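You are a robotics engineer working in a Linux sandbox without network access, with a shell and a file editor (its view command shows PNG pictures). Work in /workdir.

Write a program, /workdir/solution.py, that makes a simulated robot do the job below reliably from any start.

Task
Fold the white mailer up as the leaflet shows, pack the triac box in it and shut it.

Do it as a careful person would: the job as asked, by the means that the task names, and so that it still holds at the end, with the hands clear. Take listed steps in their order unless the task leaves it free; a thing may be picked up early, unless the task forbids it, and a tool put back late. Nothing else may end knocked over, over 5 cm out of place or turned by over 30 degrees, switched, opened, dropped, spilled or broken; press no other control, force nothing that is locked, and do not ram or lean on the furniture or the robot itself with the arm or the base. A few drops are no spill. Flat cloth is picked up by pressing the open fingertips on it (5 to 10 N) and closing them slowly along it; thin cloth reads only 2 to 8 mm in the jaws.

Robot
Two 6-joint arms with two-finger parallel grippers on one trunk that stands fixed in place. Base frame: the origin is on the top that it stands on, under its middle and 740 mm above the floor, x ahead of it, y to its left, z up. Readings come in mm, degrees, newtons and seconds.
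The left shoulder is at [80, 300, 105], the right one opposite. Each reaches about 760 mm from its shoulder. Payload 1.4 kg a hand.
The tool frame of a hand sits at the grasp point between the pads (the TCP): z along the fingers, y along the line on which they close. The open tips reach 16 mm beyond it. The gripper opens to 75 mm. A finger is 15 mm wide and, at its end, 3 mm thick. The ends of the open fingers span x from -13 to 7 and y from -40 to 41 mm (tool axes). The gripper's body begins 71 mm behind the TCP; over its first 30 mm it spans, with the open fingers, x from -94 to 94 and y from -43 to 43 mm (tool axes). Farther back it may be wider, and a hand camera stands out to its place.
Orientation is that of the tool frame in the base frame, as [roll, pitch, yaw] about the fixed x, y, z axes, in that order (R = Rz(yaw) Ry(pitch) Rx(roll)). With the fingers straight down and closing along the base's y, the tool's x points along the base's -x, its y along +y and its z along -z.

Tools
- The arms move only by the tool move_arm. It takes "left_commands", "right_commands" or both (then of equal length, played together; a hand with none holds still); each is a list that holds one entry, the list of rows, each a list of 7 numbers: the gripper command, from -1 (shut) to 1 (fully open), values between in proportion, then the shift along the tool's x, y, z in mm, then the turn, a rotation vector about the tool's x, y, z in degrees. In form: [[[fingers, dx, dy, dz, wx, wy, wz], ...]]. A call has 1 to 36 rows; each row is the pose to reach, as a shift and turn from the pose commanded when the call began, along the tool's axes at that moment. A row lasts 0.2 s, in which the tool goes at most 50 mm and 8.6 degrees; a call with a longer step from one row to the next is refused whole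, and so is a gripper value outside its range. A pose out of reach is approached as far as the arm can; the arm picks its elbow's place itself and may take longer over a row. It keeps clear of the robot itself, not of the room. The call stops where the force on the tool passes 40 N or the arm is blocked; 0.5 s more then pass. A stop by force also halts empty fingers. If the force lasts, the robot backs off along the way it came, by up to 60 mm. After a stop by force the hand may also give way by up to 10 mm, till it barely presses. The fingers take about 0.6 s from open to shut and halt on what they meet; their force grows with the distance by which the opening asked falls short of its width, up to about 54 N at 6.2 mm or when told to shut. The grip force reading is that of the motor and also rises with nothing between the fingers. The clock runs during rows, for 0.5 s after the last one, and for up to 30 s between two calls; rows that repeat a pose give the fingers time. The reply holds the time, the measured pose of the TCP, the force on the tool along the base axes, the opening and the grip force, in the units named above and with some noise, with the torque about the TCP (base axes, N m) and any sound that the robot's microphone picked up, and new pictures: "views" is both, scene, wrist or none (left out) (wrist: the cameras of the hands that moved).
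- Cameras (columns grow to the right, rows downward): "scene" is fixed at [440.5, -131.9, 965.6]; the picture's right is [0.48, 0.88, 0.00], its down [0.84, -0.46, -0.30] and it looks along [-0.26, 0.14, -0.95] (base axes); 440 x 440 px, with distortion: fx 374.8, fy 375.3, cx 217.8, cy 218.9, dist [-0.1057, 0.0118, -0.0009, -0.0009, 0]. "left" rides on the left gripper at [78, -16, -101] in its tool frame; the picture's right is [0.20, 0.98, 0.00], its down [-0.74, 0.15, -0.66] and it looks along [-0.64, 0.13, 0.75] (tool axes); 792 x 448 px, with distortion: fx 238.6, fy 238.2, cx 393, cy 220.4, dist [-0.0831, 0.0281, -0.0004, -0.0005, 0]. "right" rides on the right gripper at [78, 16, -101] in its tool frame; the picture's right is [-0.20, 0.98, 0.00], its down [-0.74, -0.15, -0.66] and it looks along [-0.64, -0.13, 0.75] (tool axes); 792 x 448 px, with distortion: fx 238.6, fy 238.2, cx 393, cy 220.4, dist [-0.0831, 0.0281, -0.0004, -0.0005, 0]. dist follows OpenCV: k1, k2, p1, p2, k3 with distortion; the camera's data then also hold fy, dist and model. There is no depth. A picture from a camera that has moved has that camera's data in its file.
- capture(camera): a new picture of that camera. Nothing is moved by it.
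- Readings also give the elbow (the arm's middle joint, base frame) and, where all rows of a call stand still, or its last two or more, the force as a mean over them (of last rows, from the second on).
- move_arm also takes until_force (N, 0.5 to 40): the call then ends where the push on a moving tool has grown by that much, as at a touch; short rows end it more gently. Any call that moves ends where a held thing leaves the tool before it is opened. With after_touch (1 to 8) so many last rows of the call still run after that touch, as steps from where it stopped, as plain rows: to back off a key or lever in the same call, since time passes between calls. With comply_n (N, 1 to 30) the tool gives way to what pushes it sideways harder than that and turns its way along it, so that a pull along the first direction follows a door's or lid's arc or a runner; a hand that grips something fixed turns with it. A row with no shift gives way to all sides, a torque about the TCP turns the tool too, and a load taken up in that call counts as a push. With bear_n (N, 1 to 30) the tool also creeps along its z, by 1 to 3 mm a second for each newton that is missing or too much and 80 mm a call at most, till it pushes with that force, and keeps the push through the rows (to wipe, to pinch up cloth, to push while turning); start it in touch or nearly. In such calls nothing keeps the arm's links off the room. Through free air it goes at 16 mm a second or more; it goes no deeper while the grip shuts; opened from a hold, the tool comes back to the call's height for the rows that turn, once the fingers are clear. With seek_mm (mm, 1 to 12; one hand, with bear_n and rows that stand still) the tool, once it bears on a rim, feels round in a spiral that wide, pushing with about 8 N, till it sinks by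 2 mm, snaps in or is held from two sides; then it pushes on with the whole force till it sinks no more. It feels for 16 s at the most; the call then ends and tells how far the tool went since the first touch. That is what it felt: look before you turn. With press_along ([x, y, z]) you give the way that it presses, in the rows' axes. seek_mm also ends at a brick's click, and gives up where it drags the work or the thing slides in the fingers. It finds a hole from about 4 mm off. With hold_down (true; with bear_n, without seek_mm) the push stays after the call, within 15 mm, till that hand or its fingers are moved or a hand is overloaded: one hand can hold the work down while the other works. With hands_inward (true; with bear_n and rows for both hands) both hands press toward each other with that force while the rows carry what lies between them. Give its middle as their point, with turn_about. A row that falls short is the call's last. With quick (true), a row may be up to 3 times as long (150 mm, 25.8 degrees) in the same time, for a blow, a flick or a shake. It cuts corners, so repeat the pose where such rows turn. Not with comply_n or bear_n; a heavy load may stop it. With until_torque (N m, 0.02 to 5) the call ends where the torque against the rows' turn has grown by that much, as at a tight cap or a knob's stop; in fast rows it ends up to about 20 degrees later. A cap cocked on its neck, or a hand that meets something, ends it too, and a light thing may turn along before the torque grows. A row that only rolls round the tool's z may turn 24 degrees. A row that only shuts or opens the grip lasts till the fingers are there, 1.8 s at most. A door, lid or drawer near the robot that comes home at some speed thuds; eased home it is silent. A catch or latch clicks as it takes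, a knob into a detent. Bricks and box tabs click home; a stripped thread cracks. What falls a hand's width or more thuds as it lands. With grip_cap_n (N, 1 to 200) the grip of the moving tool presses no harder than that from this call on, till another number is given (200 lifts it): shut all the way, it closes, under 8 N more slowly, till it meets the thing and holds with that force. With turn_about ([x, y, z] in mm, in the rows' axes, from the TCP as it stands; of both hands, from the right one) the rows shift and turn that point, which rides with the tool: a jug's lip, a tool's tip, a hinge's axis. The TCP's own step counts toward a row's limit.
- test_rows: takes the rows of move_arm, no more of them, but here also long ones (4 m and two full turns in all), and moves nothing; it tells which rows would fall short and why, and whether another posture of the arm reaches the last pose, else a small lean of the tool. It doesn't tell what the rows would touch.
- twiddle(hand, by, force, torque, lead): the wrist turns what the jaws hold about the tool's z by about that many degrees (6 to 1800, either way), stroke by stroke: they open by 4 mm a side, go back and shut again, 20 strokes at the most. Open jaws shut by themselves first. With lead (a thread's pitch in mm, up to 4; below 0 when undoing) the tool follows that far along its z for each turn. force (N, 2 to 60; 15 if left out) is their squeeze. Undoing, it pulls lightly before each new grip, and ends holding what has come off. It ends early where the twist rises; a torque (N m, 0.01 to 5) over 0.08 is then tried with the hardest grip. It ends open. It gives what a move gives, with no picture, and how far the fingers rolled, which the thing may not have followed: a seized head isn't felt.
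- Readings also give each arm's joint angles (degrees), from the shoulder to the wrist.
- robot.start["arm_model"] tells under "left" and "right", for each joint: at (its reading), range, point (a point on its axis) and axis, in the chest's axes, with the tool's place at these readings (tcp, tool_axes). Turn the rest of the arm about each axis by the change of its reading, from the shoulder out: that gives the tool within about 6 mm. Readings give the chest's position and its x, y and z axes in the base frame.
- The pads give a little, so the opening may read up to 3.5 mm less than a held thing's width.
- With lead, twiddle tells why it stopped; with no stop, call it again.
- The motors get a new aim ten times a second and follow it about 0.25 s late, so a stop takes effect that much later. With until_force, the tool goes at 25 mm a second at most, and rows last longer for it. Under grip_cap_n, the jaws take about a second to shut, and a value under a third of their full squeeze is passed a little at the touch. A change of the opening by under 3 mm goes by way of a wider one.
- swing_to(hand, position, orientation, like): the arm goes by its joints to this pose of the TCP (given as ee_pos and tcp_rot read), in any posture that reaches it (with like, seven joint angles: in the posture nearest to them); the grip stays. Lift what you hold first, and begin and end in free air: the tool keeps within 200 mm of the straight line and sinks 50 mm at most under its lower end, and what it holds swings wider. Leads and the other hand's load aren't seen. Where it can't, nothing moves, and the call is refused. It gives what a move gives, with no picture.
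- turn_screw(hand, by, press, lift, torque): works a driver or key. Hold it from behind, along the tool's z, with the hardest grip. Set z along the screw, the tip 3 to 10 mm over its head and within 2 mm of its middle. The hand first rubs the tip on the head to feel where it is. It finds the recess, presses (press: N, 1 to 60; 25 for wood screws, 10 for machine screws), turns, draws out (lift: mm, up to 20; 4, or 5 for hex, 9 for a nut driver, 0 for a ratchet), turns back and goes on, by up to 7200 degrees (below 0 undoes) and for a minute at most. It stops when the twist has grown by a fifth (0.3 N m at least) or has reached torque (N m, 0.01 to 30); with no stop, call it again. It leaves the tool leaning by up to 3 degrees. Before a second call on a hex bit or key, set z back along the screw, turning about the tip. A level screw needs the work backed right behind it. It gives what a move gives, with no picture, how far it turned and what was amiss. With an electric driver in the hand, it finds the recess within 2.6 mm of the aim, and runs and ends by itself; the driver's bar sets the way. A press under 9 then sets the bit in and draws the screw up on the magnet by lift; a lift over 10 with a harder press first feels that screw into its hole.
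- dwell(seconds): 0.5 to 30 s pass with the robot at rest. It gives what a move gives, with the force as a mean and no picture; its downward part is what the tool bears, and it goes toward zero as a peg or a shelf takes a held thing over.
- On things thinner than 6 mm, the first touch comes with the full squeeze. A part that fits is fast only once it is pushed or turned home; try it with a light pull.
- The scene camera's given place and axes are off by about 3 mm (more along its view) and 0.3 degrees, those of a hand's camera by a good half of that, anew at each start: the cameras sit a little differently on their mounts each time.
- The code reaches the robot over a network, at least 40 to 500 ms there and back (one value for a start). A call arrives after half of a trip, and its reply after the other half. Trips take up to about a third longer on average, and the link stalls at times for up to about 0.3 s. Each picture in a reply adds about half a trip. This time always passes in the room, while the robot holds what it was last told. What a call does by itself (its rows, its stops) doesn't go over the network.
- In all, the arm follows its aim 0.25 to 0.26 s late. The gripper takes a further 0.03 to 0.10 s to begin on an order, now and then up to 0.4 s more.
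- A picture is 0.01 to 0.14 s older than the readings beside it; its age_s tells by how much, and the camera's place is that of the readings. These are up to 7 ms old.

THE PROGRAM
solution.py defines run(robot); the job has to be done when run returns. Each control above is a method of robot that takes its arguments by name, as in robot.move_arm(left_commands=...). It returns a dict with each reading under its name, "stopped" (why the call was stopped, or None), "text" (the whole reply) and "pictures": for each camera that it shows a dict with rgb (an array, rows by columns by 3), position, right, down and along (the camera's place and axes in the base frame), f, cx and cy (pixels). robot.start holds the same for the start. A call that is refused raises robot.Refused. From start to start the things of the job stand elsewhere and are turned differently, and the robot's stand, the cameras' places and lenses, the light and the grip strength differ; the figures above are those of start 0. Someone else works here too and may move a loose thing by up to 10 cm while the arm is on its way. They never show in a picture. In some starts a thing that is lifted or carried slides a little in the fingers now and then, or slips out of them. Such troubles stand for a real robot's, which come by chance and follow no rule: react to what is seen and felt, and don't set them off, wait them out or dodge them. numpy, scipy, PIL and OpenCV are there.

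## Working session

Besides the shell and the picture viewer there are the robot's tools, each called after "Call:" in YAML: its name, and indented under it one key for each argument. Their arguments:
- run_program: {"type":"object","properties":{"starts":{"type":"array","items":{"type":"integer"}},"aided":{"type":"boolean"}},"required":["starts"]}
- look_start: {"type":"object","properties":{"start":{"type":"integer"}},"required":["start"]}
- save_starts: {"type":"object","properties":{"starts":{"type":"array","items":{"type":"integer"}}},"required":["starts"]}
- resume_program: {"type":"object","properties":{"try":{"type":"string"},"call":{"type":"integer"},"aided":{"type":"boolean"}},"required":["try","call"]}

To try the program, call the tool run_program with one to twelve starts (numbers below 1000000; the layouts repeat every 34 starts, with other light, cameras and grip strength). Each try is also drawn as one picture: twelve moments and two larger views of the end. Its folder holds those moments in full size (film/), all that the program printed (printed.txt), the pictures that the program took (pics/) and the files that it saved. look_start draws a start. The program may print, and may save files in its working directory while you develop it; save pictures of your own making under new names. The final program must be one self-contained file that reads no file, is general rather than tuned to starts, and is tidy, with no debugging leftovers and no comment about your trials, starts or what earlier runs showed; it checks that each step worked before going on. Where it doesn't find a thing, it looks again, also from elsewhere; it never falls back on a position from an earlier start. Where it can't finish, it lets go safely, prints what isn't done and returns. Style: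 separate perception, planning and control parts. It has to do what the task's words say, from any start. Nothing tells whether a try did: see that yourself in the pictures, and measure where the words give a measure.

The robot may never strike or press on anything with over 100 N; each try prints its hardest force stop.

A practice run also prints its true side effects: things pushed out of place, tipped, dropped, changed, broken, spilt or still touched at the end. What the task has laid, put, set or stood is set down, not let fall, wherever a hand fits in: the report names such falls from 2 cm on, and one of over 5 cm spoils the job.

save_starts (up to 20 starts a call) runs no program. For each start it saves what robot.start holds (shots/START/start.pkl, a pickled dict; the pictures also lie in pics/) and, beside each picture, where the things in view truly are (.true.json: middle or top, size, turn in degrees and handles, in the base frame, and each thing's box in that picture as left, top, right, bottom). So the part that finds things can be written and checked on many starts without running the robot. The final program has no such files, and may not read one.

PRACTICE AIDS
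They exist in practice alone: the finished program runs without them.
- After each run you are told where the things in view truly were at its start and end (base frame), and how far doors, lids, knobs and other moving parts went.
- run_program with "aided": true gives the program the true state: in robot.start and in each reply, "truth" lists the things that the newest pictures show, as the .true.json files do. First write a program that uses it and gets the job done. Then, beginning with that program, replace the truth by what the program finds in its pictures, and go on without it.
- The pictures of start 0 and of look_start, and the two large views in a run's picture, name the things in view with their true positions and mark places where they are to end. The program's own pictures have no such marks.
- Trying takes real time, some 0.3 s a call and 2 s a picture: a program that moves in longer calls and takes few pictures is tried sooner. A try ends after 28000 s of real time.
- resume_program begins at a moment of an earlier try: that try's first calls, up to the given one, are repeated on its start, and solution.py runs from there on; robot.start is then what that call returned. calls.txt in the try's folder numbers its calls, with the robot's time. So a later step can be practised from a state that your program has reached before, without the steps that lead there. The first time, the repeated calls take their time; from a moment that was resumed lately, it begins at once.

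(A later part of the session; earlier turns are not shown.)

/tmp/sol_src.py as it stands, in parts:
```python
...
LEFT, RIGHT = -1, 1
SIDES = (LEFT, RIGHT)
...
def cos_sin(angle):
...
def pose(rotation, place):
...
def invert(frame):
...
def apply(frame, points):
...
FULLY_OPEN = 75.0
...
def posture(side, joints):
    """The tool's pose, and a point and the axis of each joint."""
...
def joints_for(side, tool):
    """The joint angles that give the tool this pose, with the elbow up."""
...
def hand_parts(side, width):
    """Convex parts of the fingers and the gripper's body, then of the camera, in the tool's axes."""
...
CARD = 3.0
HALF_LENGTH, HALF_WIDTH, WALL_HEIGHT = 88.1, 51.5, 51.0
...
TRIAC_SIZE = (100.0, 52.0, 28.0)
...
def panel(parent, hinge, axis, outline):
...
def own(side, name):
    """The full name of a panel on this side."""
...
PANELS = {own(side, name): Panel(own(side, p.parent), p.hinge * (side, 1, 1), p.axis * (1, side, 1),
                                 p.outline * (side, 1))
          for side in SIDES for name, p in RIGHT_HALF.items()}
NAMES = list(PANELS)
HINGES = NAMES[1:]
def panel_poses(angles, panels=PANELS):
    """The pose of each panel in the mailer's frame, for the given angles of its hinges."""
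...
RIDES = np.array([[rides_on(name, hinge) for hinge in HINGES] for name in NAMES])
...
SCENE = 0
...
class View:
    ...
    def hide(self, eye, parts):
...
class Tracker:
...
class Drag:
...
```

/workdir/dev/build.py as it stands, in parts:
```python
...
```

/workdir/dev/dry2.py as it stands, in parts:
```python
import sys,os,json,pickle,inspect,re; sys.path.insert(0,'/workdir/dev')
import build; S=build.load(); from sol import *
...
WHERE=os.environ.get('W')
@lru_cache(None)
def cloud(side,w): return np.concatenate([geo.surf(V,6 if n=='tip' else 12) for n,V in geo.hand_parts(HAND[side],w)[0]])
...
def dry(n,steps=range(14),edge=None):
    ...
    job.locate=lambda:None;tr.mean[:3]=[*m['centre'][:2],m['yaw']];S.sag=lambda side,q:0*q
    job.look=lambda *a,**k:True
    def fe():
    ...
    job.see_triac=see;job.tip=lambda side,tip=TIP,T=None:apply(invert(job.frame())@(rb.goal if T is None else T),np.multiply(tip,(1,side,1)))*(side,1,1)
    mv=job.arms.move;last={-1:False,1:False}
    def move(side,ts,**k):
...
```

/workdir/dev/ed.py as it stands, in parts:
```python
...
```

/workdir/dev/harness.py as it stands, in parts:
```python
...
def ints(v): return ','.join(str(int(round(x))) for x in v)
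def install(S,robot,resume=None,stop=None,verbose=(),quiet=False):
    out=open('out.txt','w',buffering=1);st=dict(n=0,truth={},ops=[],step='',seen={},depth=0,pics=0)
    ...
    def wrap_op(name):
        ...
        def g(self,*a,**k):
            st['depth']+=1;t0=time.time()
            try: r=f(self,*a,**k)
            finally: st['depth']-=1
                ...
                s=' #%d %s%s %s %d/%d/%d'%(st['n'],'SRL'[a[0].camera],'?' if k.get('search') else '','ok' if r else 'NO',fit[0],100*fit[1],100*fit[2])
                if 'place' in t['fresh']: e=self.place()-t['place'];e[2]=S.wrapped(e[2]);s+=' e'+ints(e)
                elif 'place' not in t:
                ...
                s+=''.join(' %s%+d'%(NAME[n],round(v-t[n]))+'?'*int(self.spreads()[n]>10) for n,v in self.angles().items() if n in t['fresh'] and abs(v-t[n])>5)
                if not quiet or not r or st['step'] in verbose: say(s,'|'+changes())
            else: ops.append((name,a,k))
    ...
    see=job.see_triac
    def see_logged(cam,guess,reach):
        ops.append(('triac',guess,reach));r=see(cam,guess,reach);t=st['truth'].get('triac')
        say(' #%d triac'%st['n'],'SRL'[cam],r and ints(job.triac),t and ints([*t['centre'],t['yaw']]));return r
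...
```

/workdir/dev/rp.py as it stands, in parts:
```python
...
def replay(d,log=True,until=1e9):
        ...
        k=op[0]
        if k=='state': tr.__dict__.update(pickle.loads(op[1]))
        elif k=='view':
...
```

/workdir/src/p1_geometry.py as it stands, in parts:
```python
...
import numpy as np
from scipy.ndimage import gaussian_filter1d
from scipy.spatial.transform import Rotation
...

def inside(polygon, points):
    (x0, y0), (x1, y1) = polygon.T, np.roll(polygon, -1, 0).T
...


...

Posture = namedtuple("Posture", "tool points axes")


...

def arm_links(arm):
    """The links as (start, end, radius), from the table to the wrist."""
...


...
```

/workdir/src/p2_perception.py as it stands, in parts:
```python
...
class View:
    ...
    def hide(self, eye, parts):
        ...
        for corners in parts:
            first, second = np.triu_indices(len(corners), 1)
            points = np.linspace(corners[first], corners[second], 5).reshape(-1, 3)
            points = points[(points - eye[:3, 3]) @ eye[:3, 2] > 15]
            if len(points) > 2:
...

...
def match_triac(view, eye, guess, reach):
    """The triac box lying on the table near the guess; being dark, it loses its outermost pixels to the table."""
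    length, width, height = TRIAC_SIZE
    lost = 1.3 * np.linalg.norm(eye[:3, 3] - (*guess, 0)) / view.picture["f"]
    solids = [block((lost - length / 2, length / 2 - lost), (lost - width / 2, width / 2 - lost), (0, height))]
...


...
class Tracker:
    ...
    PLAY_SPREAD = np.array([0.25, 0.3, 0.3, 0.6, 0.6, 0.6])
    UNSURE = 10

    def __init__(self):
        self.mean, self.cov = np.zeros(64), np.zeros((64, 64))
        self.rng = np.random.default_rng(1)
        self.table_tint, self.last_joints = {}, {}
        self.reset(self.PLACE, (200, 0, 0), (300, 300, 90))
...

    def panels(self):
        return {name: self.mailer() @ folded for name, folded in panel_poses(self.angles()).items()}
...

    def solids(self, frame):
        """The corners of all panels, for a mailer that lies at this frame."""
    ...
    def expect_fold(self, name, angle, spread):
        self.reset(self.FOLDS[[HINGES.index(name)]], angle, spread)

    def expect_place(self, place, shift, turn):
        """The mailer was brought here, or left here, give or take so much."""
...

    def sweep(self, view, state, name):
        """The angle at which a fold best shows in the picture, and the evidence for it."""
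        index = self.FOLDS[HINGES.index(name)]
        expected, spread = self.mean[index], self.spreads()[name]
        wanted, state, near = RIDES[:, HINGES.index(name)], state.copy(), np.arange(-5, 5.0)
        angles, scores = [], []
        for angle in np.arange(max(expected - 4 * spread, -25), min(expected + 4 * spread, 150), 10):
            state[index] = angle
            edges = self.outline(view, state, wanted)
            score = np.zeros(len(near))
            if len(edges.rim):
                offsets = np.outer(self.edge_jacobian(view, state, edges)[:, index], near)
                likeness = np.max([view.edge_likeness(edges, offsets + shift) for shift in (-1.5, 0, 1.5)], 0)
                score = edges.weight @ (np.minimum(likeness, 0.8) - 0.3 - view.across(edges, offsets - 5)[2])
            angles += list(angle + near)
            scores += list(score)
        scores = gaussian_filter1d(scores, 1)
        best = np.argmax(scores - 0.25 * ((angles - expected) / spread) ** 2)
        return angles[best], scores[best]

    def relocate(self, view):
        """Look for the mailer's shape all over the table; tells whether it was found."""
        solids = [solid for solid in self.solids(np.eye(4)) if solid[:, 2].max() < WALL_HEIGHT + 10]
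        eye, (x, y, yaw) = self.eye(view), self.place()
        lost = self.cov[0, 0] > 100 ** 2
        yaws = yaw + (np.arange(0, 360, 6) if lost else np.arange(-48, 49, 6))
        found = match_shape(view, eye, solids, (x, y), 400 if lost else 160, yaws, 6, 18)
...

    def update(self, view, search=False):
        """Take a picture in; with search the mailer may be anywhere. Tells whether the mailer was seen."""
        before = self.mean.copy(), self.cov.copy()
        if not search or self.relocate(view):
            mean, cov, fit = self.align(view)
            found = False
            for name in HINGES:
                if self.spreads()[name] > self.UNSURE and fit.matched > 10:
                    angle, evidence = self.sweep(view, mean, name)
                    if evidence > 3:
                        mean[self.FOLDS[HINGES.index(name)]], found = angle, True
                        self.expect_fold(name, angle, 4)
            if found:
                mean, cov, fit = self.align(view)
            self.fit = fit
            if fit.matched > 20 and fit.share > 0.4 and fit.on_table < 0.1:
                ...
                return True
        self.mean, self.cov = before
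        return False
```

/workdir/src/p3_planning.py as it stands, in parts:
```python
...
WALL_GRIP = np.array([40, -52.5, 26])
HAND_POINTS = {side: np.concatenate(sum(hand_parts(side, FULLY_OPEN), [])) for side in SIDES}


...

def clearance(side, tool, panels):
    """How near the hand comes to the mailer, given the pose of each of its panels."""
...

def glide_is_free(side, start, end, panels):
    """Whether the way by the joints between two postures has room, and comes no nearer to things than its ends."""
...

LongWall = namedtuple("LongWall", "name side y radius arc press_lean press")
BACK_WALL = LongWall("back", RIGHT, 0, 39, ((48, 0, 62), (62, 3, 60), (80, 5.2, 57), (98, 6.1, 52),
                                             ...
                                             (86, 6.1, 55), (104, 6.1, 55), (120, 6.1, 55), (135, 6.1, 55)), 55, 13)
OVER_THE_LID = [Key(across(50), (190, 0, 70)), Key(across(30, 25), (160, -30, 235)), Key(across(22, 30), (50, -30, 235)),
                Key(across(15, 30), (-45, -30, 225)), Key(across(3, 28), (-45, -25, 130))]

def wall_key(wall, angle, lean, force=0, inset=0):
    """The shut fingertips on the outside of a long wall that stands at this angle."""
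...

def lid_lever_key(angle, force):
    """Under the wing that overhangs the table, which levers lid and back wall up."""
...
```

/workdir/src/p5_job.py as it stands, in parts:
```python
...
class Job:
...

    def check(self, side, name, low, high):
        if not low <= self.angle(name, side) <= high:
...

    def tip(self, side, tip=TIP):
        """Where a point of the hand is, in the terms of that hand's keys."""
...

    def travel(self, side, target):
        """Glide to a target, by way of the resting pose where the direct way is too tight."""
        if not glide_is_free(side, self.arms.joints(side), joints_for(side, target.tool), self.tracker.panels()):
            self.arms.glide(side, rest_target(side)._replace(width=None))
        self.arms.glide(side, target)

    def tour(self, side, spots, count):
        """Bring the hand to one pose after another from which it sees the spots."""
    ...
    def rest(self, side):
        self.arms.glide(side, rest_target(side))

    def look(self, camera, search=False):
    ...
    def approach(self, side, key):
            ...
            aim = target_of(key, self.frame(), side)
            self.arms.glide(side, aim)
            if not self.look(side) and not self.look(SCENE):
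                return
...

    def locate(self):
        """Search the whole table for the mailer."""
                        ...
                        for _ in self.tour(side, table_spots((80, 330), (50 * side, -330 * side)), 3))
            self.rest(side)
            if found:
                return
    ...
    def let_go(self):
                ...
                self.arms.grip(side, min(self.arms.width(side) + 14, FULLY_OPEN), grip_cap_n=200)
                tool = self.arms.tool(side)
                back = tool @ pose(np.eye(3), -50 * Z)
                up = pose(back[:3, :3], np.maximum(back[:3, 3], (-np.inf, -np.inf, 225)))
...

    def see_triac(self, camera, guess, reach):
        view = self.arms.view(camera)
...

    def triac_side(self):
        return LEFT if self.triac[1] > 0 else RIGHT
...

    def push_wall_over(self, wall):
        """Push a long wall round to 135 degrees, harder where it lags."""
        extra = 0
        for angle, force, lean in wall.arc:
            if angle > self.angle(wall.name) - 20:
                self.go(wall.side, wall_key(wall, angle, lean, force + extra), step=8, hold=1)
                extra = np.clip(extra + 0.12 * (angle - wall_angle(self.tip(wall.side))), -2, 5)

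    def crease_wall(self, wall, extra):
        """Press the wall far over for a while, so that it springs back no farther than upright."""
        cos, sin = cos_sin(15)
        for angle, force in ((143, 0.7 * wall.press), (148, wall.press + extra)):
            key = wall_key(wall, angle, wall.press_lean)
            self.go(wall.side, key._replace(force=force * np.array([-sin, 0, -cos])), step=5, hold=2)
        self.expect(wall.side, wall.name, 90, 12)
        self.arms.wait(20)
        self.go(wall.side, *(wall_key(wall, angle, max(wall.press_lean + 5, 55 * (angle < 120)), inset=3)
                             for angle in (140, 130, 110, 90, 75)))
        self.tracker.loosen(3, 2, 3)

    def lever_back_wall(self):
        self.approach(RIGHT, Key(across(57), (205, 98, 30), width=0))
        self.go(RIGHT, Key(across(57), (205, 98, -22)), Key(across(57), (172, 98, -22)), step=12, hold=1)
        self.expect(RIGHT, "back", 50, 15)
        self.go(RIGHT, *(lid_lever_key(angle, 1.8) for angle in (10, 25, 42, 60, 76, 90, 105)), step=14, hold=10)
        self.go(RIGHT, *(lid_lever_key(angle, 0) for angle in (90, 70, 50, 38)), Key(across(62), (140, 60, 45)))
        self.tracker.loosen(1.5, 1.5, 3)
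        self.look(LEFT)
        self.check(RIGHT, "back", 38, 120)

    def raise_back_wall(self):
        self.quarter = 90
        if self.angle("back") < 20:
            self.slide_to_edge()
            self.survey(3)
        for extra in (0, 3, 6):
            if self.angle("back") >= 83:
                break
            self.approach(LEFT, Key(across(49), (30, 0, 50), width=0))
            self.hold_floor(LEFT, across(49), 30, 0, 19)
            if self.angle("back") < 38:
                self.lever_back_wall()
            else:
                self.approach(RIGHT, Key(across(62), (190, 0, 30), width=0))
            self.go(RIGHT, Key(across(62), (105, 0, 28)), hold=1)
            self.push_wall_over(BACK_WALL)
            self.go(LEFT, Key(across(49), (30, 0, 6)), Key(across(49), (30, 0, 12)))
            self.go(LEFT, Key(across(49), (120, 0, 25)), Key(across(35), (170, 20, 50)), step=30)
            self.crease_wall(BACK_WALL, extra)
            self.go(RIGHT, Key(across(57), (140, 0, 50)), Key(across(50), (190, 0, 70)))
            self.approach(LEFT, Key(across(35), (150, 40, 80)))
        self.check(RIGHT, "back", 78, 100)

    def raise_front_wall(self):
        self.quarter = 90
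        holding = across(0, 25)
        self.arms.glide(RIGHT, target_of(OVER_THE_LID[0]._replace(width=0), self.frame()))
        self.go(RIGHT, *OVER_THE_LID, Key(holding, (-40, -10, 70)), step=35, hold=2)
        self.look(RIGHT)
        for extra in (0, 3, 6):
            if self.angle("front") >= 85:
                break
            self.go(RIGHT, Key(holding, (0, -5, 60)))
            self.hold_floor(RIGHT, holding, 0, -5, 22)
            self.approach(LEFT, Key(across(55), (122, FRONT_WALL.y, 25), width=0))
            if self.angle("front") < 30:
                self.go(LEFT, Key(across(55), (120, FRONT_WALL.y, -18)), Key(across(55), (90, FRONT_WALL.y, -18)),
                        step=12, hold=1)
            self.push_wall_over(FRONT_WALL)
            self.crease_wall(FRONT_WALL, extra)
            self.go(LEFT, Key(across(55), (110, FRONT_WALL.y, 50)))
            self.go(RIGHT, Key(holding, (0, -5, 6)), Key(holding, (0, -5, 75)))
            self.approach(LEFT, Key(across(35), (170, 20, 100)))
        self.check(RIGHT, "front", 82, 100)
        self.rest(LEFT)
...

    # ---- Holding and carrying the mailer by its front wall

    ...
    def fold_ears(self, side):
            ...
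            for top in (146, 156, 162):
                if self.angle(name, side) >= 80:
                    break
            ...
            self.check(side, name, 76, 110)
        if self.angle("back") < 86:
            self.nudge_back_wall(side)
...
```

```bash
cd /workdir && python - <<'E'
import sys; sys.path.insert(0,'dev')
from ed import *
def cut(f,a,b,new):
    s=open(f).read();i=s.index(a);j=s.index(b,i);open(f,'w').write(s[:i]+new+s[j:])
open('dev/ed.py','a').write('''def cut(f,a,b,new):
    s=open(f).read();assert s.count(a)==1,(a,s.count(a));i=s.index(a);j=s.index(b,i) if b else len(s);open(f,'w').write(s[:i]+new+s[j:])
''')
sub(P2,'''    """The triac box lying on the table near the guess; being dark, it loses its outermost pixels to the table."""
    length, width, height = TRIAC_SIZE
    lost = 1.3 *''','''    """The triac box lying on the table near the guess; its lid is clear, and its outermost pixels are lost."""
    length, width, height = np.subtract(TRIAC_SIZE, (0, 0, 8))
    lost = 0.7 *''')
cut(P2,'    def sweep(','    def relocate(','''    def sweep(self, view, state, name):
        """How well the picture bears out each angle of a fold."""
        index = self.FOLDS[HINGES.index(name)]
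        wanted, state, near = RIDES[:, HINGES.index(name)], state.copy(), np.arange(-5, 5.0)
        scores = np.zeros((len(self.ANGLES) // len(near), len(near)))
        for score, angle in zip(scores, self.ANGLES[5::len(near)]):
            state[index] = angle
            if abs(angle - self.mean[index]) < 4 * self.spreads()[name] + 5:
                edges = self.outline(view, state, wanted)
                if len(edges.rim):
                    offsets = np.outer(self.edge_jacobian(view, state, edges)[:, index], near)
                    likeness = np.max([view.edge_likeness(edges, offsets + shift) for shift in (-1.5, 0, 1.5)], 0)
                    score += edges.weight @ (np.minimum(likeness, 0.7) - 0.12 - view.across(edges, offsets - 5)[2])
        return gaussian_filter1d(maximum_filter1d(scores.ravel(), 3), 1)

    def settle(self, name):
        """Take on the angle of an unsure fold once the evidence for it stands out; tells whether it does."""
        off = (self.ANGLES - self.angles()[name]) / self.spreads()[name]
        merit = np.where(np.abs(off) < 4, self.evidence[name] - 0.4 * off ** 2, -np.inf)
        best = self.ANGLES[merit.argmax()]
        if merit.max() - merit[np.abs(self.ANGLES - best) > 11].max() < 3:
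            return False
        self.expect_fold(name, best, 4)
        return True

''')
cut(P2,'    def update(',None if 0 else '        self.mean, self.cov = before\n','''    def update(self, view, search=False):
        """Take a picture in; with search the mailer may be anywhere. Tells whether the mailer was seen."""
        before = self.mean.copy(), self.cov.copy()
        if not search or self.relocate(view):
            mean, cov, fit = self.align(view)
            self.fit = fit
            if fit.matched > 20 and fit.share > 0.4 and fit.on_table < 0.1:
                for name in HINGES:
                    if self.spreads()[name] > self.UNSURE and self.sure_panels()[NAMES.index(PANELS[name].parent)]:
                        self.evidence[name] = self.evidence[name] + self.sweep(view, mean, name)
                        if self.settle(name):
                            mean, cov, fit = self.align(view)
                self.mean, self.cov = mean, cov
                return True
''')
sub(P2,'''        self.reset(self.FOLDS[[HINGES.index(name)]], angle, spread)
''','''        self.reset(self.FOLDS[[HINGES.index(name)]], angle, spread)
        self.evidence[name] = 0
''')
sub(P2,'self.table_tint, self.last_joints = {}, {}','self.table_tint, self.last_joints, self.evidence = {}, {}, {}')
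sub(P2,'    UNSURE = 10\n','    UNSURE = 10\n    ANGLES = np.arange(-25, 155.0)\n')
sub(P1,'import gaussian_filter1d','import gaussian_filter1d, maximum_filter1d')
cut(P2,'    def panels(self):','    def solids(','''    def obstacles(self):
        return [Obstacle(self.mailer() @ folded, (*p.outline.min(0), 0), (*p.outline.max(0), CARD))
                for p, folded in zip(PANELS.values(), panel_poses(self.angles()).values())]

    def landmarks(self, name=None):
        """The middles of all panels, and the corners of the floor or of one named panel."""
        solids = self.solids(self.mailer())
        return np.r_[[solid.mean(0) for solid in solids], solids[0], *[solids[NAMES.index(name)]] * 2 if name else []]

''')
sub(P2,'''        return np.r_[[solid.mean(0) for solid in solids], solids[0], *[solids[NAMES.index(name)]] * 2 if name else []]''',
'''        return np.r_[[solid.mean(0) for solid in solids], solids[0], solids[NAMES.index(name)]]''')
sub(P2,'''def landmarks(self, name=None):
        """The middles of all panels, and the corners of the floor or of one named panel."""''','''def landmarks(self, name="floor"):
        """The middles of all panels, and the corners of the floor and of the named panel."""''')
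sub(P1,'''Posture = namedtuple("Posture", "tool points axes")
''','''HAND_BOXES = (((-45, -45, -45), (7, 45, 16)), ((-94, -45, -300), (10, 45, -45)), ((10, -45, -150), (120, 45, -75)))

Posture = namedtuple("Posture", "tool points axes")
Obstacle = namedtuple("Obstacle", "frame low high")
''')
cut(P3,'def clearance(','def glide_is_free(','''def clearance(side, tool, obstacles):
    gaps = []
    for frame, low, high in obstacles:
        local = apply(invert(frame) @ tool, HAND_POINTS[side])
        gaps.append(np.linalg.norm(local - np.clip(local, low, high), axis=1).min())
    return min(gaps)


''')
s=open(P3).read();open(P3,'w').write(s.replace(', panels)',', obstacles)'))
sub(P5,'self.tracker.panels()','self.obstacles(side)',2)
sub(P5,'''    def travel(''','''    def obstacles(self, side):
        return self.tracker.obstacles() + [Obstacle(self.arms.tool(-side), *box) for box in HAND_BOXES]

    def travel(''')
sub(P5,'''    def locate(self):''','''    def inspect(self, side, name):
        """Look at a fold from one place after another until its angle is known."""
        name = own(side, name)
        for _ in self.tour(side, self.tracker.landmarks(name), 4):
            if self.look(side) and self.tracker.spreads()[name] < 1.5:
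                return
        self.look(SCENE)

    def locate(self):''')
cut(P5,'    def see_triac(','    def triac_side','''    def see_triac(self, camera, guess, reach, least=0.45):
        view = self.arms.view(camera)
        eye = self.tracker.eye(view)
        view.hide(eye, self.tracker.solids(self.tracker.mailer()))
        found = match_triac(view, eye, guess, reach)
        if found.score > least:
            self.triac = np.array(found[1:])
        return found.score > least

    def confirm_triac(self):
        side, (x, y, _) = self.triac_side(), self.triac
        spots = table_spots((x - 70, x + 70), (y - 70, y + 70))
        return any(self.see_triac(side, (x, y), 40, 0.38) for _ in self.tour(side, spots, 2))

    def find_triac(self):
        """Search with the scene camera, then with the hands; what is found gets a closer look."""
        if self.see_triac(SCENE, (170, 0), 620, 0.35) and self.confirm_triac():
            return
        for side in SIDES:
            self.rest(-side)
            for y in (-190 * side, -460 * side):
                for _ in self.tour(side, table_spots((40, 300), (y - 140, y + 140)), 3):
                    if self.see_triac(side, (170, y), 220, 0.27) and self.triac_side() == side and self.confirm_triac():
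                        return
        raise Setback("the triac box is not to be seen")

''')
sub(P5,'''        self.expect(wall.side, wall.name, 90, 12)
''','''        self.expect(wall.side, wall.name, 86, 15)
        for side in SIDES:
            self.expect(side, wall.name + " ear", -4, 6)
''')
sub(P5,'''                             for angle in (140, 130, 110, 90, 75)))
        self.tracker.loosen(3, 2, 3)''','''                             for angle in (140, 130, 110, 90, 75)))
        self.tracker.loosen(9, 4, 3)''')
sub(P5,'''            self.approach(LEFT, Key(across(35), (150, 40, 80)))
''','''            self.inspect(LEFT, "back")
''')
sub(P5,'''            self.approach(LEFT, Key(across(35), (170, 20, 100)))
''','''            self.go(LEFT, Key(across(35), (170, 20, 100)), step=30)
            self.inspect(LEFT, "front")
''')
H='/workdir/dev/harness.py'
sub(H,'def see_logged(cam,guess,reach):','def see_logged(cam,guess,reach,*a):')
sub(H,'r=see(cam,guess,reach);','r=see(cam,guess,reach,*a);')
sub(H,'''            st['depth']+=1;t0=time.time()
''','''            def rel():
                v=a[0];return S.apply(S.invert(self.mailer())@S.posture(v.camera,v.joints+self.joint_error(v.camera)).tool,S.TIP) if name=='update' and v.camera else 0
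            st['depth']+=1;r0=name=='update' and rel()
''')
sub(H,'''                if 'place' in t['fresh']: e=''','''                if a[0].camera and r: s+=' d%d'%np.linalg.norm(rel()-r0)
                if 'place' in t['fresh']: e=''')
sub(H,"if not quiet or not r or st['step'] in verbose:","if not (quiet and st['step'] in quiet) or not r:")
sub(H,"quiet=False","quiet=(0,1)")
sub('/workdir/dev/rp.py',"if k=='state': tr.__dict__.update(pickle.loads(op[1]))","if k=='state': tr.__dict__.update(pickle.loads(op[1]))")
E
python dev/rp.py 44 start4 | tail -9
```

```text
 3 #64 R ok 83/53/0 e-3,-2,-2
 3 #68 L ok 33/85/0 e-3,-4,-2 B+4
 3 #84 L ok 81/95/0 e-1,-9,-1 F-4
 3 #86 L ok 133/87/0 e-1,-9,-1
 4 #89 R ok 85/72/0 e-2,-6,-2
 4 #94 L ok 137/92/0 e-3,-6,-1
 4 #112 L ok 58/83/0 e-3,-3,-1 lfe+11 rfe+11
 4 #117 L ok 146/86/0 e-3,-3,-1 lfe+11 rfe+11
 4 #130 L ok 61/86/0 e-4,-4,-1 lfe+10 rfe+11
```

```bash
cd /workdir && ./mk tries=1 "resume=(44,3,'start4')" "verbose=(3,4)" stop=4
```

```text
(no output)
```

Call:
resume_program:
  try: "044_start4"
  call: 44
  aided: true

```text
start 4: the program ran to its end; ended at 522 s after 138 calls; force stops 0; side effects: none; picture: runs/045_start4/film.png
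truly, at the start (base frame, mm): white mailer middle [194.0, -152.0, 2.0], turned 98.0 degrees; triac box middle [185.0, 144.0, 14.0], turned 69.0 degrees; white mailer inside top [190.0, -153.0, 3.0], turned 98.0 degrees; white mailer left front ear middle [283.0, -247.0, 2.0], turned to -0.0 degrees (shut 90.0, open 0.0); white mailer left inner wall middle [218.0, -317.0, 2.0], turned to 0.0 degrees (shut 90.0, open 0.0); white mailer left wall top middle [214.0, -290.0, 2.0], turned to -0.0 degrees (shut 90.0, open 0.0); white mailer left outer wall middle [210.0, -263.0, 2.0], turned to -0.0 degrees (shut 90.0, open 0.0); white mailer front wall middle [268.0, -141.0, 2.0], turned to 0.0 degrees (shut 90.0, open 0.0); white mailer left back ear middle [136.0, -269.0, 2.0], turned to 0.0 degrees (shut 90.0, open 0.0); white mailer right front ear middle [251.0, -35.0, 2.0], turned to -0.0 degrees (shut 90.0, open 0.0); white mailer back wall middle [119.0, -163.0, 2.0], turned to -0.0 degrees (shut 90.0, open 0.0); white mailer right outer wall middle [177.0, -41.0, 2.0], turned to -0.0 degrees (shut 90.0, open 0.0); white mailer left lid wing middle [59.0, -267.0, 2.0], turned to 0.0 degrees (shut 90.0, open 0.0); white mailer lid middle [46.0, -174.0, 2.0], turned to -0.0 degrees (shut 90.0, open 0.0); white mailer right back ear middle [105.0, -57.0, 2.0], turned to 0.0 degrees (shut 90.0, open 0.0)
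truly, at the end (base frame, mm): white mailer middle [239.0, 74.0, 2.0], turned -172.0 degrees; triac box middle [223.0, 349.0, 14.0], turned -179.0 degrees; white mailer inside top [240.0, 70.0, 3.0], turned -172.0 degrees; white mailer left front ear middle [335.0, 155.0, 18.0], turned to -6.0 degrees (shut 90.0, open 0.0); white mailer front wall middle [230.0, 139.0, 21.0], turned to 53.2 degrees (shut 90.0, open 0.0); white mailer left outer wall middle [350.0, 90.0, 1.0], turned to -0.4 degrees (shut 90.0, open 0.0); white mailer left wall top middle [377.0, 94.0, 1.0], turned to -0.0 degrees (shut 90.0, open 0.0); white mailer left inner wall middle [404.0, 98.0, 1.0], turned to -0.0 degrees (shut 90.0, open 0.0); white mailer left lid wing middle [343.0, 15.0, 98.0], turned to 1.2 degrees (shut 90.0, open 0.0); white mailer tuck flap middle [252.0, -13.0, 166.0], turned to -0.0 degrees (shut 90.0, open 0.0); white mailer left back ear middle [353.0, 29.0, 23.0], turned to -12.2 degrees (shut 90.0, open 0.0); white mailer right front ear middle [124.0, 124.0, 19.0], turned to -3.7 degrees (shut 90.0, open 0.0); white mailer lid middle [249.0, 2.0, 97.0], turned to -0.4 degrees (shut 90.0, open 0.0); white mailer back wall middle [247.0, 18.0, 25.0], turned to 77.8 degrees (shut 90.0, open 0.0); white mailer right lid wing middle [156.0, -12.0, 98.0], turned to 0.0 degrees (shut 90.0, open 0.0); white mailer right outer wall middle [128.0, 58.0, 2.0], turned to -0.1 degrees (shut 90.0, open 0.0)
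truly, parts that move: white mailer left front ear turns from 90 (shut) to 0 (open) degrees: -0 at the start, -17.1 to -0 on the way, -6 at the end; white mailer left inner wall turns from 90 (shut) to 0 (open) degrees: 0 at the start, 0 to 0 on the way, -0 at the end; white mailer left wall top turns from 90 (shut) to 0 (open) degrees: -0 at the start, -0 to -0 on the way, -0 at the end; white mailer left outer wall turns from 90 (shut) to 0 (open) degrees: -0 at the start, -0.4 to -0 on the way, -0.4 at the end; white mailer front wall turns from 90 (shut) to 0 (open) degrees: 0 at the start, 0 to 142.1 on the way, 53.2 at the end; white mailer left back ear turns from 90 (shut) to 0 (open) degrees: 0 at the start, -27.2 to 0 on the way, -12.2 at the end; white mailer right front ear turns from 90 (shut) to 0 (open) degrees: -0 at the start, -17.1 to 0.2 on the way, -3.7 at the end; white mailer back wall turns from 90 (shut) to 0 (open) degrees: -0 at the start, -0 to 147.5 on the way, 77.8 at the end
```

```bash
cd /workdir && ./o
```

```text
05:10:19
== 045_start4
3 raise the back wall #44 05:01  @244,52,-176 t0
 #46 L ok 241/95/0 d4 e-2,-1,-2 |
 #48 L ok 209/96/0 d0 e-2,-1,-2 |
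 #50 L ok 219/90/0 d2 e-2,-1,-2 |
 #53 R ok 127/52/0 d0 e-2,-1,-2 |
 #55 R ok 202/85/0 d2 e-2,-1,-2 |
 #57 R ok 248/96/0 d4 e-2,-2,-2 |
 #60 L ok 118/95/0 d1 e-3,-2,-2 |
   hold_floo#61 L 30,1,10 e0,1,2 F0,0,1 w0
   hold_floo#62 L 32,-2,6 e2,-2,5 F3,0,22 w0
 #64 R ok 85/54/0 d4 e-3,-2,-2 |
   lever_bac#65 R 173,98,-24 e1,0,-2 F0,1,0 w0
   lever_bac#66 R 23,97,113 e2,-1,-1 F2,-1,0 w0 B99 L8 lw5
   lever_bac#67 R 141,60,44 e1,0,-1 F0,-1,1 w0 B49 L1 lw2
 #68 L ok 35/88/0 d3 e-4,-4,-2 |
   raise_bac#69 R 106,1,28 e1,1,0 F1,2,-2 w0
   push_wall#70 R 82,-1,29 e2,-1,1 F0,1,1 w0
   push_wall#71 R 70,-1,39 e-3,-1,5 F1,0,0 w0 B61
   push_wall#72 R 57,0,45 e-4,0,5 F1,0,-2 w0 B79
   push_wall#73 R 46,0,46 e-4,0,5 F4,0,0 w0 B95
   push_wall#74 R 34,0,44 e-3,0,6 F3,-1,1 w0 B110
   push_wall#75 R 21,0,39 e-5,0,7 F3,-1,2 w0 B128
   raise_bac#76 L 31,-3,10 e1,-3,-2 F0,0,0 w0
   raise_bac#77 L 169,19,50 e-1,-1,0 F-1,0,-1 w0
   crease_wa#78 R 28,-1,23 e6,-1,-5 F3,0,7 w0 B136 rbe-2
   crease_wa#79 R 26,-1,22 e6,-1,-3 F3,1,12 w0 B139 lbe-5 rbe-5
   crease_wa#81 R 63,1,34 e-1,1,-1 F0,0,-1 w0 B82 lbe-1 rbe-1 @240,70,-175 t0
   raise_bac#82 R 190,-2,69 e0,-2,-1 F-1,-1,-1 w0
 #84 L ok 131/95/0 d23 e-3,-2,-2 |
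 #86 L ok 117/94/0 d1 e-3,-2,-2 |
   hold_floo#87 L 32,2,9 e2,2,1 F0,0,1 w0
   hold_floo#88 L 31,-1,6 e1,-1,5 F4,-1,25 w0
 #90 R ok 61/41/0 d0 e-3,-2,-2 |
   raise_bac#91 R 105,0,30 e0,0,2 F1,2,0 w0
   push_wall#92 R 54,0,52 e-8,0,13 F1,0,-1 w0 B89
   push_wall#93 R 41,0,51 e-8,0,11 F1,-1,-1 w0 B102
   push_wall#94 R 30,0,47 e-8,0,8 F2,0,1 w0 B116
   push_wall#95 R 18,0,39 e-9,0,7 F2,0,1 w0 B133
   raise_bac#96 L 31,-2,9 e1,-2,-3 F0,0,0 w0
   raise_bac#97 L 168,19,49 e-2,-1,-1 F1,3,0 w0
   crease_wa#98 R 24,0,28 e1,0,0 F2,0,8 w0 B138 lbe-5 rbe-5
   crease_wa#99 R 21,-2,27 e1,-2,1 F2,0,15 w0 B143 lbe-13 rbe-13
   crease_wa#101 R 63,0,34 e-2,0,-1 F0,1,0 w0 B88 @239,74,-175 t0
   raise_bac#102 R 188,-2,68 e-2,-2,-2 F-1,-2,0 w0
 #105 L ok 138/96/0 d4 e-3,-2,-1 lbe+7 |
 #107 L ok 212/90/0 d2 e-3,-1,-1 |
4 raise the front wall #107 05:05 
   raise_fro#109 R -41,-10,74 e-1,0,4 F0,-1,0 w0
 #110 R ok 86/72/1 d3 e-4,-1,-1 |
   raise_fro#111 R 0,-6,59 e0,-1,-1 F-2,0,1 w0
   hold_floo#112 R 0,-5,11 e0,0,3 F2,-1,0 w0
   hold_floo#113 R 1,-10,5 e1,-5,4 F0,0,24 w0
 #115 L ok 136/91/0 d1 e-4,-1,-1 |
   raise_fro#116 L 88,75,-11 e-2,5,7 F0,-1,1 w0
   push_wall#117 L 91,73,-4 e0,3,-2 F0,1,-3 w0 F8
   push_wall#118 L 91,72,5 e0,2,-3 F1,0,-5 w0 F18
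   push_wall#119 L 86,72,19 e-2,2,0 F1,1,-5 w0 F37
   push_wall#120 L 79,71,30 e-1,1,0 F4,1,-5 w0 F53
   push_wall#121 L 68,71,37 e-2,1,0 F2,2,-4 w0 F70
   push_wall#122 L 56,70,44 e-2,0,3 F3,-1,-2 w0 F86
   push_wall#123 L 42,70,44 e-3,0,3 F3,1,0 w0 F102
   push_wall#124 L 31,70,42 e-4,0,4 F3,1,2 w0 F116
   push_wall#125 L 23,70,37 e-3,0,5 F2,1,4 w0 F128
   crease_wa#126 L 22,70,30 e0,0,2 F3,-1,8 w0 F137 lfe-4 rfe-4
   crease_wa#127 L 20,70,28 e1,0,2 F2,0,12 w0 F142 lfe-15 rfe-15
   crease_wa#129 L 64,70,37 e-1,0,0 F0,-1,1 w0 F85 lfe-6 rfe-6
   raise_fro#130 L 109,68,49 e-1,-2,-1 F-1,-1,0 w0
   raise_fro#131 R 1,-7,71 e1,-2,-4 F0,1,-2 w0
   raise_fro#132 L 169,20,99 e-1,0,-1 F0,0,-1 w0
 #134 L ok 99/90/0 d4 e-4,-1,-2 |
   raise_fro#135 R 0,-5,64 e0,0,4 F0,0,0 w0
   hold_floo#136 R 0,-5,11 e0,0,3 F-1,0,1 w0
   hold_floo#137 R 1,-9,6 e1,-4,5 F1,-1,24 w0
 #139 L ok 142/89/0 d2 e-3,0,-2 |
   push_wall#140 L 56,67,58 e-13,-3,20 F0,0,0 w0
   push_wall#141 L 49,69,52 e-9,-1,11 F0,1,0 w0
   push_wall#142 L 39,69,47 e-6,-1,5 F1,2,0 w0
   push_wall#143 L 30,70,42 e-4,0,4 F1,0,0 w0
   push_wall#144 L 21,70,41 e-4,0,9 F1,0,5 w0 F95
   crease_wa#145 L 15,71,42 e-7,1,14 F-1,0,13 w0 F102
   crease_wa#146 L 6,72,42 e-13,2,16 F-4,0,16 w0 F113
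   crease_wa#148 L 63,68,39 e-1,-2,3 F-1,-1,1 w0 F60 @240,77,-173 t0
   raise_fro#149 L 110,68,50 e0,-2,0 F-2,-2,-1 w0 F68
   raise_fro#150 R 1,-6,70 e1,-1,-5 F0,1,-2 w0
   raise_fro#151 L 169,19,98 e-1,-1,-2 F-1,2,-1 w0
 #153 L ok 102/93/0 d10 e-4,-1,-2 |
   raise_fro#154 R 0,-5,62 e0,0,2 F-2,0,0 w0
   hold_floo#155 R 0,-5,11 e0,0,3 F0,0,0 w0
   hold_floo#156 R 1,-10,5 e1,-5,4 F2,0,25 w0
 #158 L ok 155/86/0 d1 e-3,0,-2 |
   push_wall#159 L 67,69,53 e-13,-1,23 F-1,1,-1 w0
   push_wall#160 L 61,68,52 e-9,-2,15 F0,-1,0 w0
   push_wall#161 L 50,68,52 e-7,-2,10 F0,1,0 w0
   push_wall#162 L 39,69,47 e-6,-1,6 F1,0,0 w0
   push_wall#163 L 31,69,41 e-4,-1,3 F1,0,0 w0
   push_wall#164 L 25,70,33 e-1,0,1 F1,0,1 w0
   crease_wa#165 L 31,69,11 e9,-1,-17 F2,0,4 w0 F38 rfe-4
   crease_wa#166 L 31,69,6 e11,-1,-19 F2,0,14 w0 F32
   crease_wa#168 L 65,69,37 e0,-1,0 F-1,-2,1 w0 F52
   raise_fro#169 L 109,68,49 e-1,-2,-1 F-2,-1,0 w0
   raise_fro#170 R 1,-6,70 e1,-1,-5 F1,0,-1 w0
   raise_fro#171 L 169,19,99 e-1,-1,-1 F0,-1,-1 w0
 #173 L ok 79/92/0 d2 e-4,-1,-2 |
Setback at 'raise the front wall': the front stands at 53 degrees
   let_go#176 L 137,63,207 e-16,-16,-7 F-4,0,-3 w13
  !#180 right hand out of reach, : row 7 (row 7: joint 4 at its end (1 is at the shoulder); short by 8.0 mm and 0.0 degrees)
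   let_go#180 R -3,-25,180 e-3,1,-30 F3,-1,-2 w14
Not done: raise the front wall
end #182 05:09 err 21,-8,2,-13,25,1 -13,2,7,26,5,32
```

```bash
cd /workdir && python - <<'E'
import sys; sys.path.insert(0,'dev')
from ed import *
cut(P3,'LongWall = namedtuple','OVER_THE_LID','''LongWall = namedtuple("LongWall", "name side y radius leans press_lean press")
BACK_WALL = LongWall("back", RIGHT, 0, 38, (62, 56, 37), 30, 17)
FRONT_WALL = LongWall("front", LEFT, 70, 39, (55, 55, 55), 55, 15.5)
''')
cut(P3,'def wall_key(','def lid_lever_key','''def wall_key(wall, angle, force=0, outward_force=0, inset=0):
    """The shut fingertips on the outside of a long wall that stands at this angle."""
    cos, sin = cos_sin(angle)
    outward, inward = np.array([cos, 0, sin]), np.array([-sin, 0, cos])
    place = (HALF_WIDTH, wall.y, CARD / 2) + (wall.radius - inset) * outward - 3.5 * inward
    return Key(across(np.interp(angle, (48, 85, 135), wall.leans)), place, force * inward + outward_force * outward, 0)


def wall_press_key(wall, angle, force):
    """Pressing steeply down on the wall, so that the table's friction holds the mailer."""
    lean = wall.press_lean if angle > 140 else wall.leans[-1]
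    return wall_key(wall, angle)._replace(turn=across(lean), force=force * np.array([-0.22, 0, -0.97]))


def wall_contact(tip):
    """The angle of the long wall that the fingertips lean on, and their distance from its hinge."""
    x, z = tip[0] - HALF_WIDTH, tip[2] - CARD / 2
    return np.degrees(np.arctan2(z, x) + 2.5 / np.hypot(x, z)), np.hypot(x, z)


''')
cut(P5,'    def push_wall_over(','    def lever_back_wall','''    def push_wall_over(self, wall):
        """Push a long wall round to 135 degrees, harder where it lags, with the fingertips kept below its rim."""
        start, extra, outward = self.angle(wall.name), 0, 0.4
        if start > 30:
            self.go(wall.side, wall_key(wall, start - 20), step=12)
        for angle in np.linspace(start, 135, int((135 - start) / 17) + 2):
            force = min(0.6 + 0.14 * (angle - start) + 1.2 * (start < 30), 6.1) + extra
            self.go(wall.side, wall_key(wall, angle, force, outward), step=8, hold=1)
            reached, radius = wall_contact(self.tip(wall.side))
            extra = np.clip(extra + 0.12 * (angle - reached), -2, 5)
            outward = np.clip(outward + 0.12 * (wall.radius - radius), -1.5, 1.5)
        self.expect(wall.side, wall.name, 80, 15)
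        self.go(wall.side, wall_press_key(wall, 135, 8), step=5, hold=1)

    def crease_wall(self, wall, extra):
        """Press the wall far over for a while, so that it springs back no farther than upright."""
        self.go(wall.side, wall_press_key(wall, 143, 0.7 * wall.press), step=5, hold=2)
        for force in wall.press + extra + np.array([0, 2, 4]):
            self.go(wall.side, wall_press_key(wall, 148, force), step=5, hold=3)
            if wall_contact(self.tip(wall.side))[0] > 145:
                break
        self.expect(wall.side, wall.name, 86, 15)
        for side in SIDES:
            self.expect(side, wall.name + " ear", -7, 6)
        self.arms.wait(20)
        self.go(wall.side, *(wall_key(wall, angle, inset=3) for angle in (140, 130, 110, 90, 75)))
        self.tracker.loosen(9, 4, 3)

''')
sub(P5,'''            self.go(RIGHT, Key(across(62), (105, 0, 28)), hold=1)
''','''            self.go(RIGHT, Key(across(62), (105, 0, 26)))
''')
sub(P5,'if self.angle("back") >= 83:','if self.angle("back") >= 82:')
sub(P5,'if self.angle("front") >= 85:','if self.angle("front") >= 84:')
sub(P3,'''HAND_POINTS = {side: np.concatenate(sum(hand_parts(side, FULLY_OPEN), [])) for side in SIDES}
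''','')
sub(P1,'''def arm_links(arm):''','''def hand_points(side, width):
    """Points all over the hand, some 15 mm apart."""
    points = np.concatenate([filled(part) for part in sum(hand_parts(side, width), [])])
    return points[np.unique(np.round(points / 15), axis=0, return_index=True)[1]]


HAND_POINTS = {side: np.r_[hand_points(side, 0), hand_points(side, 40)] for side in SIDES}


def arm_links(arm):''')
sub(P1,'''def inside(polygon''','''def filled(corners):
    """The corners of a convex part, and points on the lines between them."""
    first, second = np.triu_indices(len(corners), 1)
    return np.linspace(corners[first], corners[second], 5).reshape(-1, 3)


def inside(polygon''')
sub(P2,'''            first, second = np.triu_indices(len(corners), 1)
            points = np.linspace(corners[first], corners[second], 5).reshape(-1, 3)
''','''            points = filled(corners)
''')
sub(P1,'''def hand_points(side, width):
    """Points all over the hand, some 15 mm apart."""
    points = np.concatenate([filled(part) for part in sum(hand_parts(side, width), [])])
    return points[np.unique(np.round(points / 15), axis=0, return_index=True)[1]]


HAND_POINTS = {side: np.r_[hand_points(side, 0), hand_points(side, 40)] for side in SIDES}
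''','''def hand_points(side):
    """Points all over the hand, its fingers shut and half open."""
    points = np.concatenate([filled(part) for width in (0, 45) for part in sum(hand_parts(side, width), [])])
    return points[np.unique(np.round(points / 22), axis=0, return_index=True)[1]]


HAND_POINTS = {side: hand_points(side) for side in SIDES}
''')
cut(P3,'def glide_is_free(','@lru_cache','''def glide_is_free(side, start, end, obstacles):
    """Whether the way by the joints between two postures has room, and comes no nearer to things than its ends."""
    def margins(joints):
        tool = posture(side, joints).tool
        return np.array([clearance(side, tool, obstacles), apply(tool, HAND_POINTS[side])[:, 2].min(), room_for(side, joints)])

    least = np.min([(22, 45, 15), margins(start) - 5, margins(end) - 5], 0)
    return all((margins(start + share * (end - start)) > least).all()
               for share in (0.5, 0.2, 0.8, 0.35, 0.65, 0.1, 0.9, 0.04, 0.96))


def detour(side, start, end, obstacles):
    """The targets to pass on a glide between two postures: none where the way is free, or none is found."""
    if glide_is_free(side, start, end, obstacles):
        return []
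    joints, tools = view_postures(side)
    length = np.linalg.norm(joints - start, axis=1) + np.linalg.norm(joints - end, axis=1)
    for i in np.argsort(length)[:80]:
        if (clearance(side, tools[i], obstacles) > 30 and glide_is_free(side, start, joints[i], obstacles)
                and glide_is_free(side, joints[i], end, obstacles)):
            return [Target(tools[i])]
    return []


''')
cut(P5,'    def travel(','    def tour(','''    def travel(self, side, target):
        """Glide to a target, round the mailer and the other hand."""
        for stop in detour(side, self.arms.joints(side), joints_for(side, target.tool), self.obstacles(side)) + [target]:
            self.arms.glide(side, stop)

''')
sub(P5,'        self.arms.glide(side, rest_target(side))\n','        self.travel(side, rest_target(side))\n')
sub(P5,'            self.arms.glide(side, aim)\n','            self.travel(side, aim)\n')
cut(P5,'                tool = self.arms.tool(side)\n','                self.rest(side)\n            except','''                if np.linalg.norm(self.arms.tool(side)[:3, 3] - rest_target(side).tool[:3, 3]) > 40:
                    self.arms.move(side, [Target(self.arms.tool(side) @ pose(np.eye(3), -50 * Z))])
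''')
import build; S=build.load(); from sol import *
print(len(HAND_POINTS[1]))
E
sed -i 's/job.look=lambda \*a,\*\*k:True/job.look=lambda *a,**k:True;ex=tr.expect_fold;tr.expect_fold=lambda n,a,s:ex(n,{86:88,80:88}.get(a,a),1)/' dev/dry2.py
sed -i 's/^    mv=job.arms.move;/    dt=S.detour\n    def dlog(side,a,b,o):\n        t=time.time();r=dt(side,a,b,o)\n        if not r and not glide_is_free(side,a,b,o): rb.found[(rb.step,"NOWAY",rb.n)]=(0,harness.ints(job.tip(side,TIP,posture(side,b).tool)))\n        return r\n    S.detour=dlog\n    mv=job.arms.move;/; s/^import sys,os,json/import time,sys,os,json/' dev/dry2.py
export OMP_NUM_THREADS=1; time (W=1 python dev/dry2.py "[33]" > /tmp/a & W=1 python dev/dry2.py "[4]" >/tmp/b; wait; cat /tmp/a /tmp/b)
```

```text
175
33 calls 495 rows 2565 1 park_triac l.cam 82@-357,28,8; 4 push_wall_ l.hands 16@26,70,32; 4 crease_wal l.hands 11@20,70,25; 5 fold_ear l.wall 0@106,14,70; 9 pick_triac l.cam 82@305,-20,9; 9 pack l.cam 83@305,-20,18; 12 steady l.ccam 95@25,-8,33; 12 bend_flap r.hands 11@45,65,142; 13 ~press_sid l.cam 91@119,-27,92
4 calls 495 rows 2622 1 park_triac l.cam 82@-492,-106,8; 4 raise_fron r.hands 0@-45,-25,130; 4 hold_floor r.hands 1@0,-5,50; 4 hold_floor r.chands 0@0,-5,1; 4 ~raise_fro l.hands 0@65,-7,59; 4 push_wall_ l.hands 16@26,70,32; 4 crease_wal l.hands 11@20,70,25; 5 move_holde r.ccam 92@40,-52,26; 5 ~fold_ear l.wall -3@146,-78,38; 5 ~fold_ear l.cam 97@146,-78,38; 5 fold_ear l.cam 99@143,-78,31; 5 fold_ear l.wall -11@106,14,70; 5 ~stand_by l.wall -5@108,13,73; 6 move_holde r.ccam 92@40,-52,26; 6 lift_side l.wall 0@80,-7,63; 6 roll_side_ l.wall -6@73,-7,48; 7 move_holde r.ccam 97@40,-52,26; 7 release l.wall -3@45,-52,76; 7 ~take l.wall -2@40,-52,76; 7 take l.wall -1@40,-53,67; 7 move_holde l.ccam 92@40,-53,26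; 7 ~fold_ear r.cam 97@146,-78,38; 7 fold_ear r.cam 99@143,-78,31; 8 move_holde l.ccam 92@40,-53,26; 9 move_holde l.ccam 97@40,-53,26; 9 release l.wall -3@45,-52,76; 9 pick_triac l.cam 82@305,-7,9; 9 pack l.cam 83@305,-7,18; 12 steady l.wall -5@25,-8,42; 12 steady l.ccam 86@25,-8,33; 12 bend_flap r.hands 11@45,65,142; 12 unsteady l.wall -4@25,-8,38; 12 unsteady l.ccam 97@25,-8,38
real	0m31.981s
user	1m0.508s
sys	0m0.302s
```

```bash
cd /workdir && python - <<'E'
import sys; sys.path.insert(0,'dev')
from ed import *
cut(P3,'OVER_THE_LID = ','\n\ndef wall_key','')
cut(P5,'    def check(self','    def tip(','''    def measure(self, side, name):
        """The angle of a fold; unless it is known, this hand looks at it from one place after another."""
        name = own(side, name)
        if self.tracker.spreads()[name] > 2:
            for _ in self.tour(side, self.tracker.landmarks(name), 4):
                if self.look(side) and self.tracker.spreads()[name] < 2:
                    break
        return self.tracker.angles()[name]

    def check(self, side, name, low, high):
        angle = self.measure(side, name)
        if not low <= angle <= high:
            raise Setback(f"the {own(side, name)} stands at {angle:.0f} degrees")

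''')
cut(P5,'    def inspect(','    def locate(','')
sub(P5,'''        self.look(LEFT)
        self.check(RIGHT, "back", 38, 120)
''','''        self.look(LEFT)
''')
cut(P5,'    def raise_back_wall(','    # ---- Holding and carrying','''    def raise_back_wall(self):
        self.quarter = 90
        if self.angle("back") < 20:
            self.slide_to_edge()
            self.survey(2)
        holding = across(49)
        for extra in (0, 2, 4):
            if self.measure(LEFT, "back") >= 82:
                break
            self.approach(LEFT, Key(holding, (30, 0, 50), width=0))
            self.hold_floor(LEFT, holding, 30, 0, 19)
            if self.angle("back") < 38:
                self.lever_back_wall()
            else:
                self.approach(RIGHT, Key(across(62), (170, 0, 30), width=0))
            self.go(RIGHT, Key(across(62), (105, 0, 26)))
            self.push_wall_over(BACK_WALL)
            self.go(LEFT, Key(holding, (30, 0, 6)), Key(holding, (30, 0, 12)))
            self.go(LEFT, Key(holding, (120, 0, 25)), Key(across(35), (170, 20, 50)), step=30)
            self.crease_wall(BACK_WALL, extra)
            self.go(RIGHT, Key(across(57), (140, 0, 50)), Key(across(50), (190, 0, 70)))
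        self.check(LEFT, "back", 78, 100)
        self.rest(LEFT)

    def raise_front_wall(self):
        self.quarter = 90
        holding, y = across(0, 25), FRONT_WALL.y
        for extra in (0, 2, 4):
            if self.measure(LEFT, "front") >= 83:
                break
            self.travel(LEFT, target_of(Key(across(40), (150, y, 70), width=0), self.frame(), LEFT))
            self.approach(RIGHT, Key(holding, (-20, -5, 65), width=0))
            self.hold_floor(RIGHT, holding, 0, -5, 22)
            self.approach(LEFT, Key(across(55), (122, y, 25), width=0))
            if self.angle("front") < 30:
                self.go(LEFT, Key(across(55), (120, y, -18)), Key(across(55), (90, y, -18)), step=12, hold=1)
            self.push_wall_over(FRONT_WALL)
            self.crease_wall(FRONT_WALL, extra)
            self.go(LEFT, Key(across(55), (110, y, 50)), Key(across(40), (150, y, 70)))
            self.go(RIGHT, Key(holding, (0, -5, 6)), Key(holding, (-10, -5, 75)))
        self.check(LEFT, "front", 81, 100)
        self.rest(LEFT)

''')
sub(P5,'if self.angle(name, side) >= 80:','if self.measure(side, name) >= 80:')
sub(P5,'if self.angle("back") < 86:','if self.measure(side, "back") < 86:')
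E
export OMP_NUM_THREADS=1; time (W=1 python dev/dry2.py "[33]" "range(3,6)" > /tmp/a & W=1 python dev/dry2.py "[4,3]" "range(3,6)" >/tmp/b; wait; cat /tmp/a /tmp/b)
```

```text
33 calls 256 rows 2162 4 NOWAY -20,-5,65; 4 ~raise_fro r.L -1@47,13,50; 4 ~raise_fro r.T -1@47,13,50; 4 ~raise_fro r.lw 0@87,16,47; 4 ~raise_fro r.B 2@47,13,50; 4 ~raise_fro r.rw 1@47,13,50; 4 push_wall_ l.hands 16@26,70,32; 4 crease_wal l.hands 11@20,70,25; 5 ~fold_ear l.lw 3@140,41,46; 5 fold_ear l.wall 0@106,14,70
4 calls 265 rows 2275 4 NOWAY -20,-5,65; 4 ~raise_fro r.L -1@66,19,52; 4 ~raise_fro r.T -1@25,12,56; 4 ~raise_fro r.lw 0@66,19,52; 4 ~raise_fro r.rw 1@66,19,52; 4 push_wall_ l.hands 16@26,70,32; 4 crease_wal l.hands 11@20,70,25; 5 move_holde r.ccam 92@40,-52,26; 5 ~fold_ear l.wall -3@146,-78,38; 5 ~fold_ear l.cam 97@146,-78,38; 5 fold_ear l.cam 99@143,-78,31; 5 ~fold_ear l.lw 3@142,45,45; 5 fold_ear l.wall -11@106,14,70; 5 ~stand_by l.wall -5@108,13,73
3 calls 255 rows 2202 4 NOWAY -20,-5,65; 4 ~raise_fro r.L -1@44,10,49; 4 ~raise_fro r.T -1@44,10,49; 4 ~raise_fro r.lw -1@44,10,49; 4 ~raise_fro r.B 4@44,10,49; 4 ~raise_fro r.rw 0@44,10,49; 4 push_wall_ l.hands 16@26,70,32; 4 crease_wal l.hands 11@20,70,25; 5 ~fold_ear l.lw 3@140,41,46; 5 fold_ear l.wall 0@106,14,70
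real	0m56.510s
user	1m24.755s
sys	0m0.264s
```

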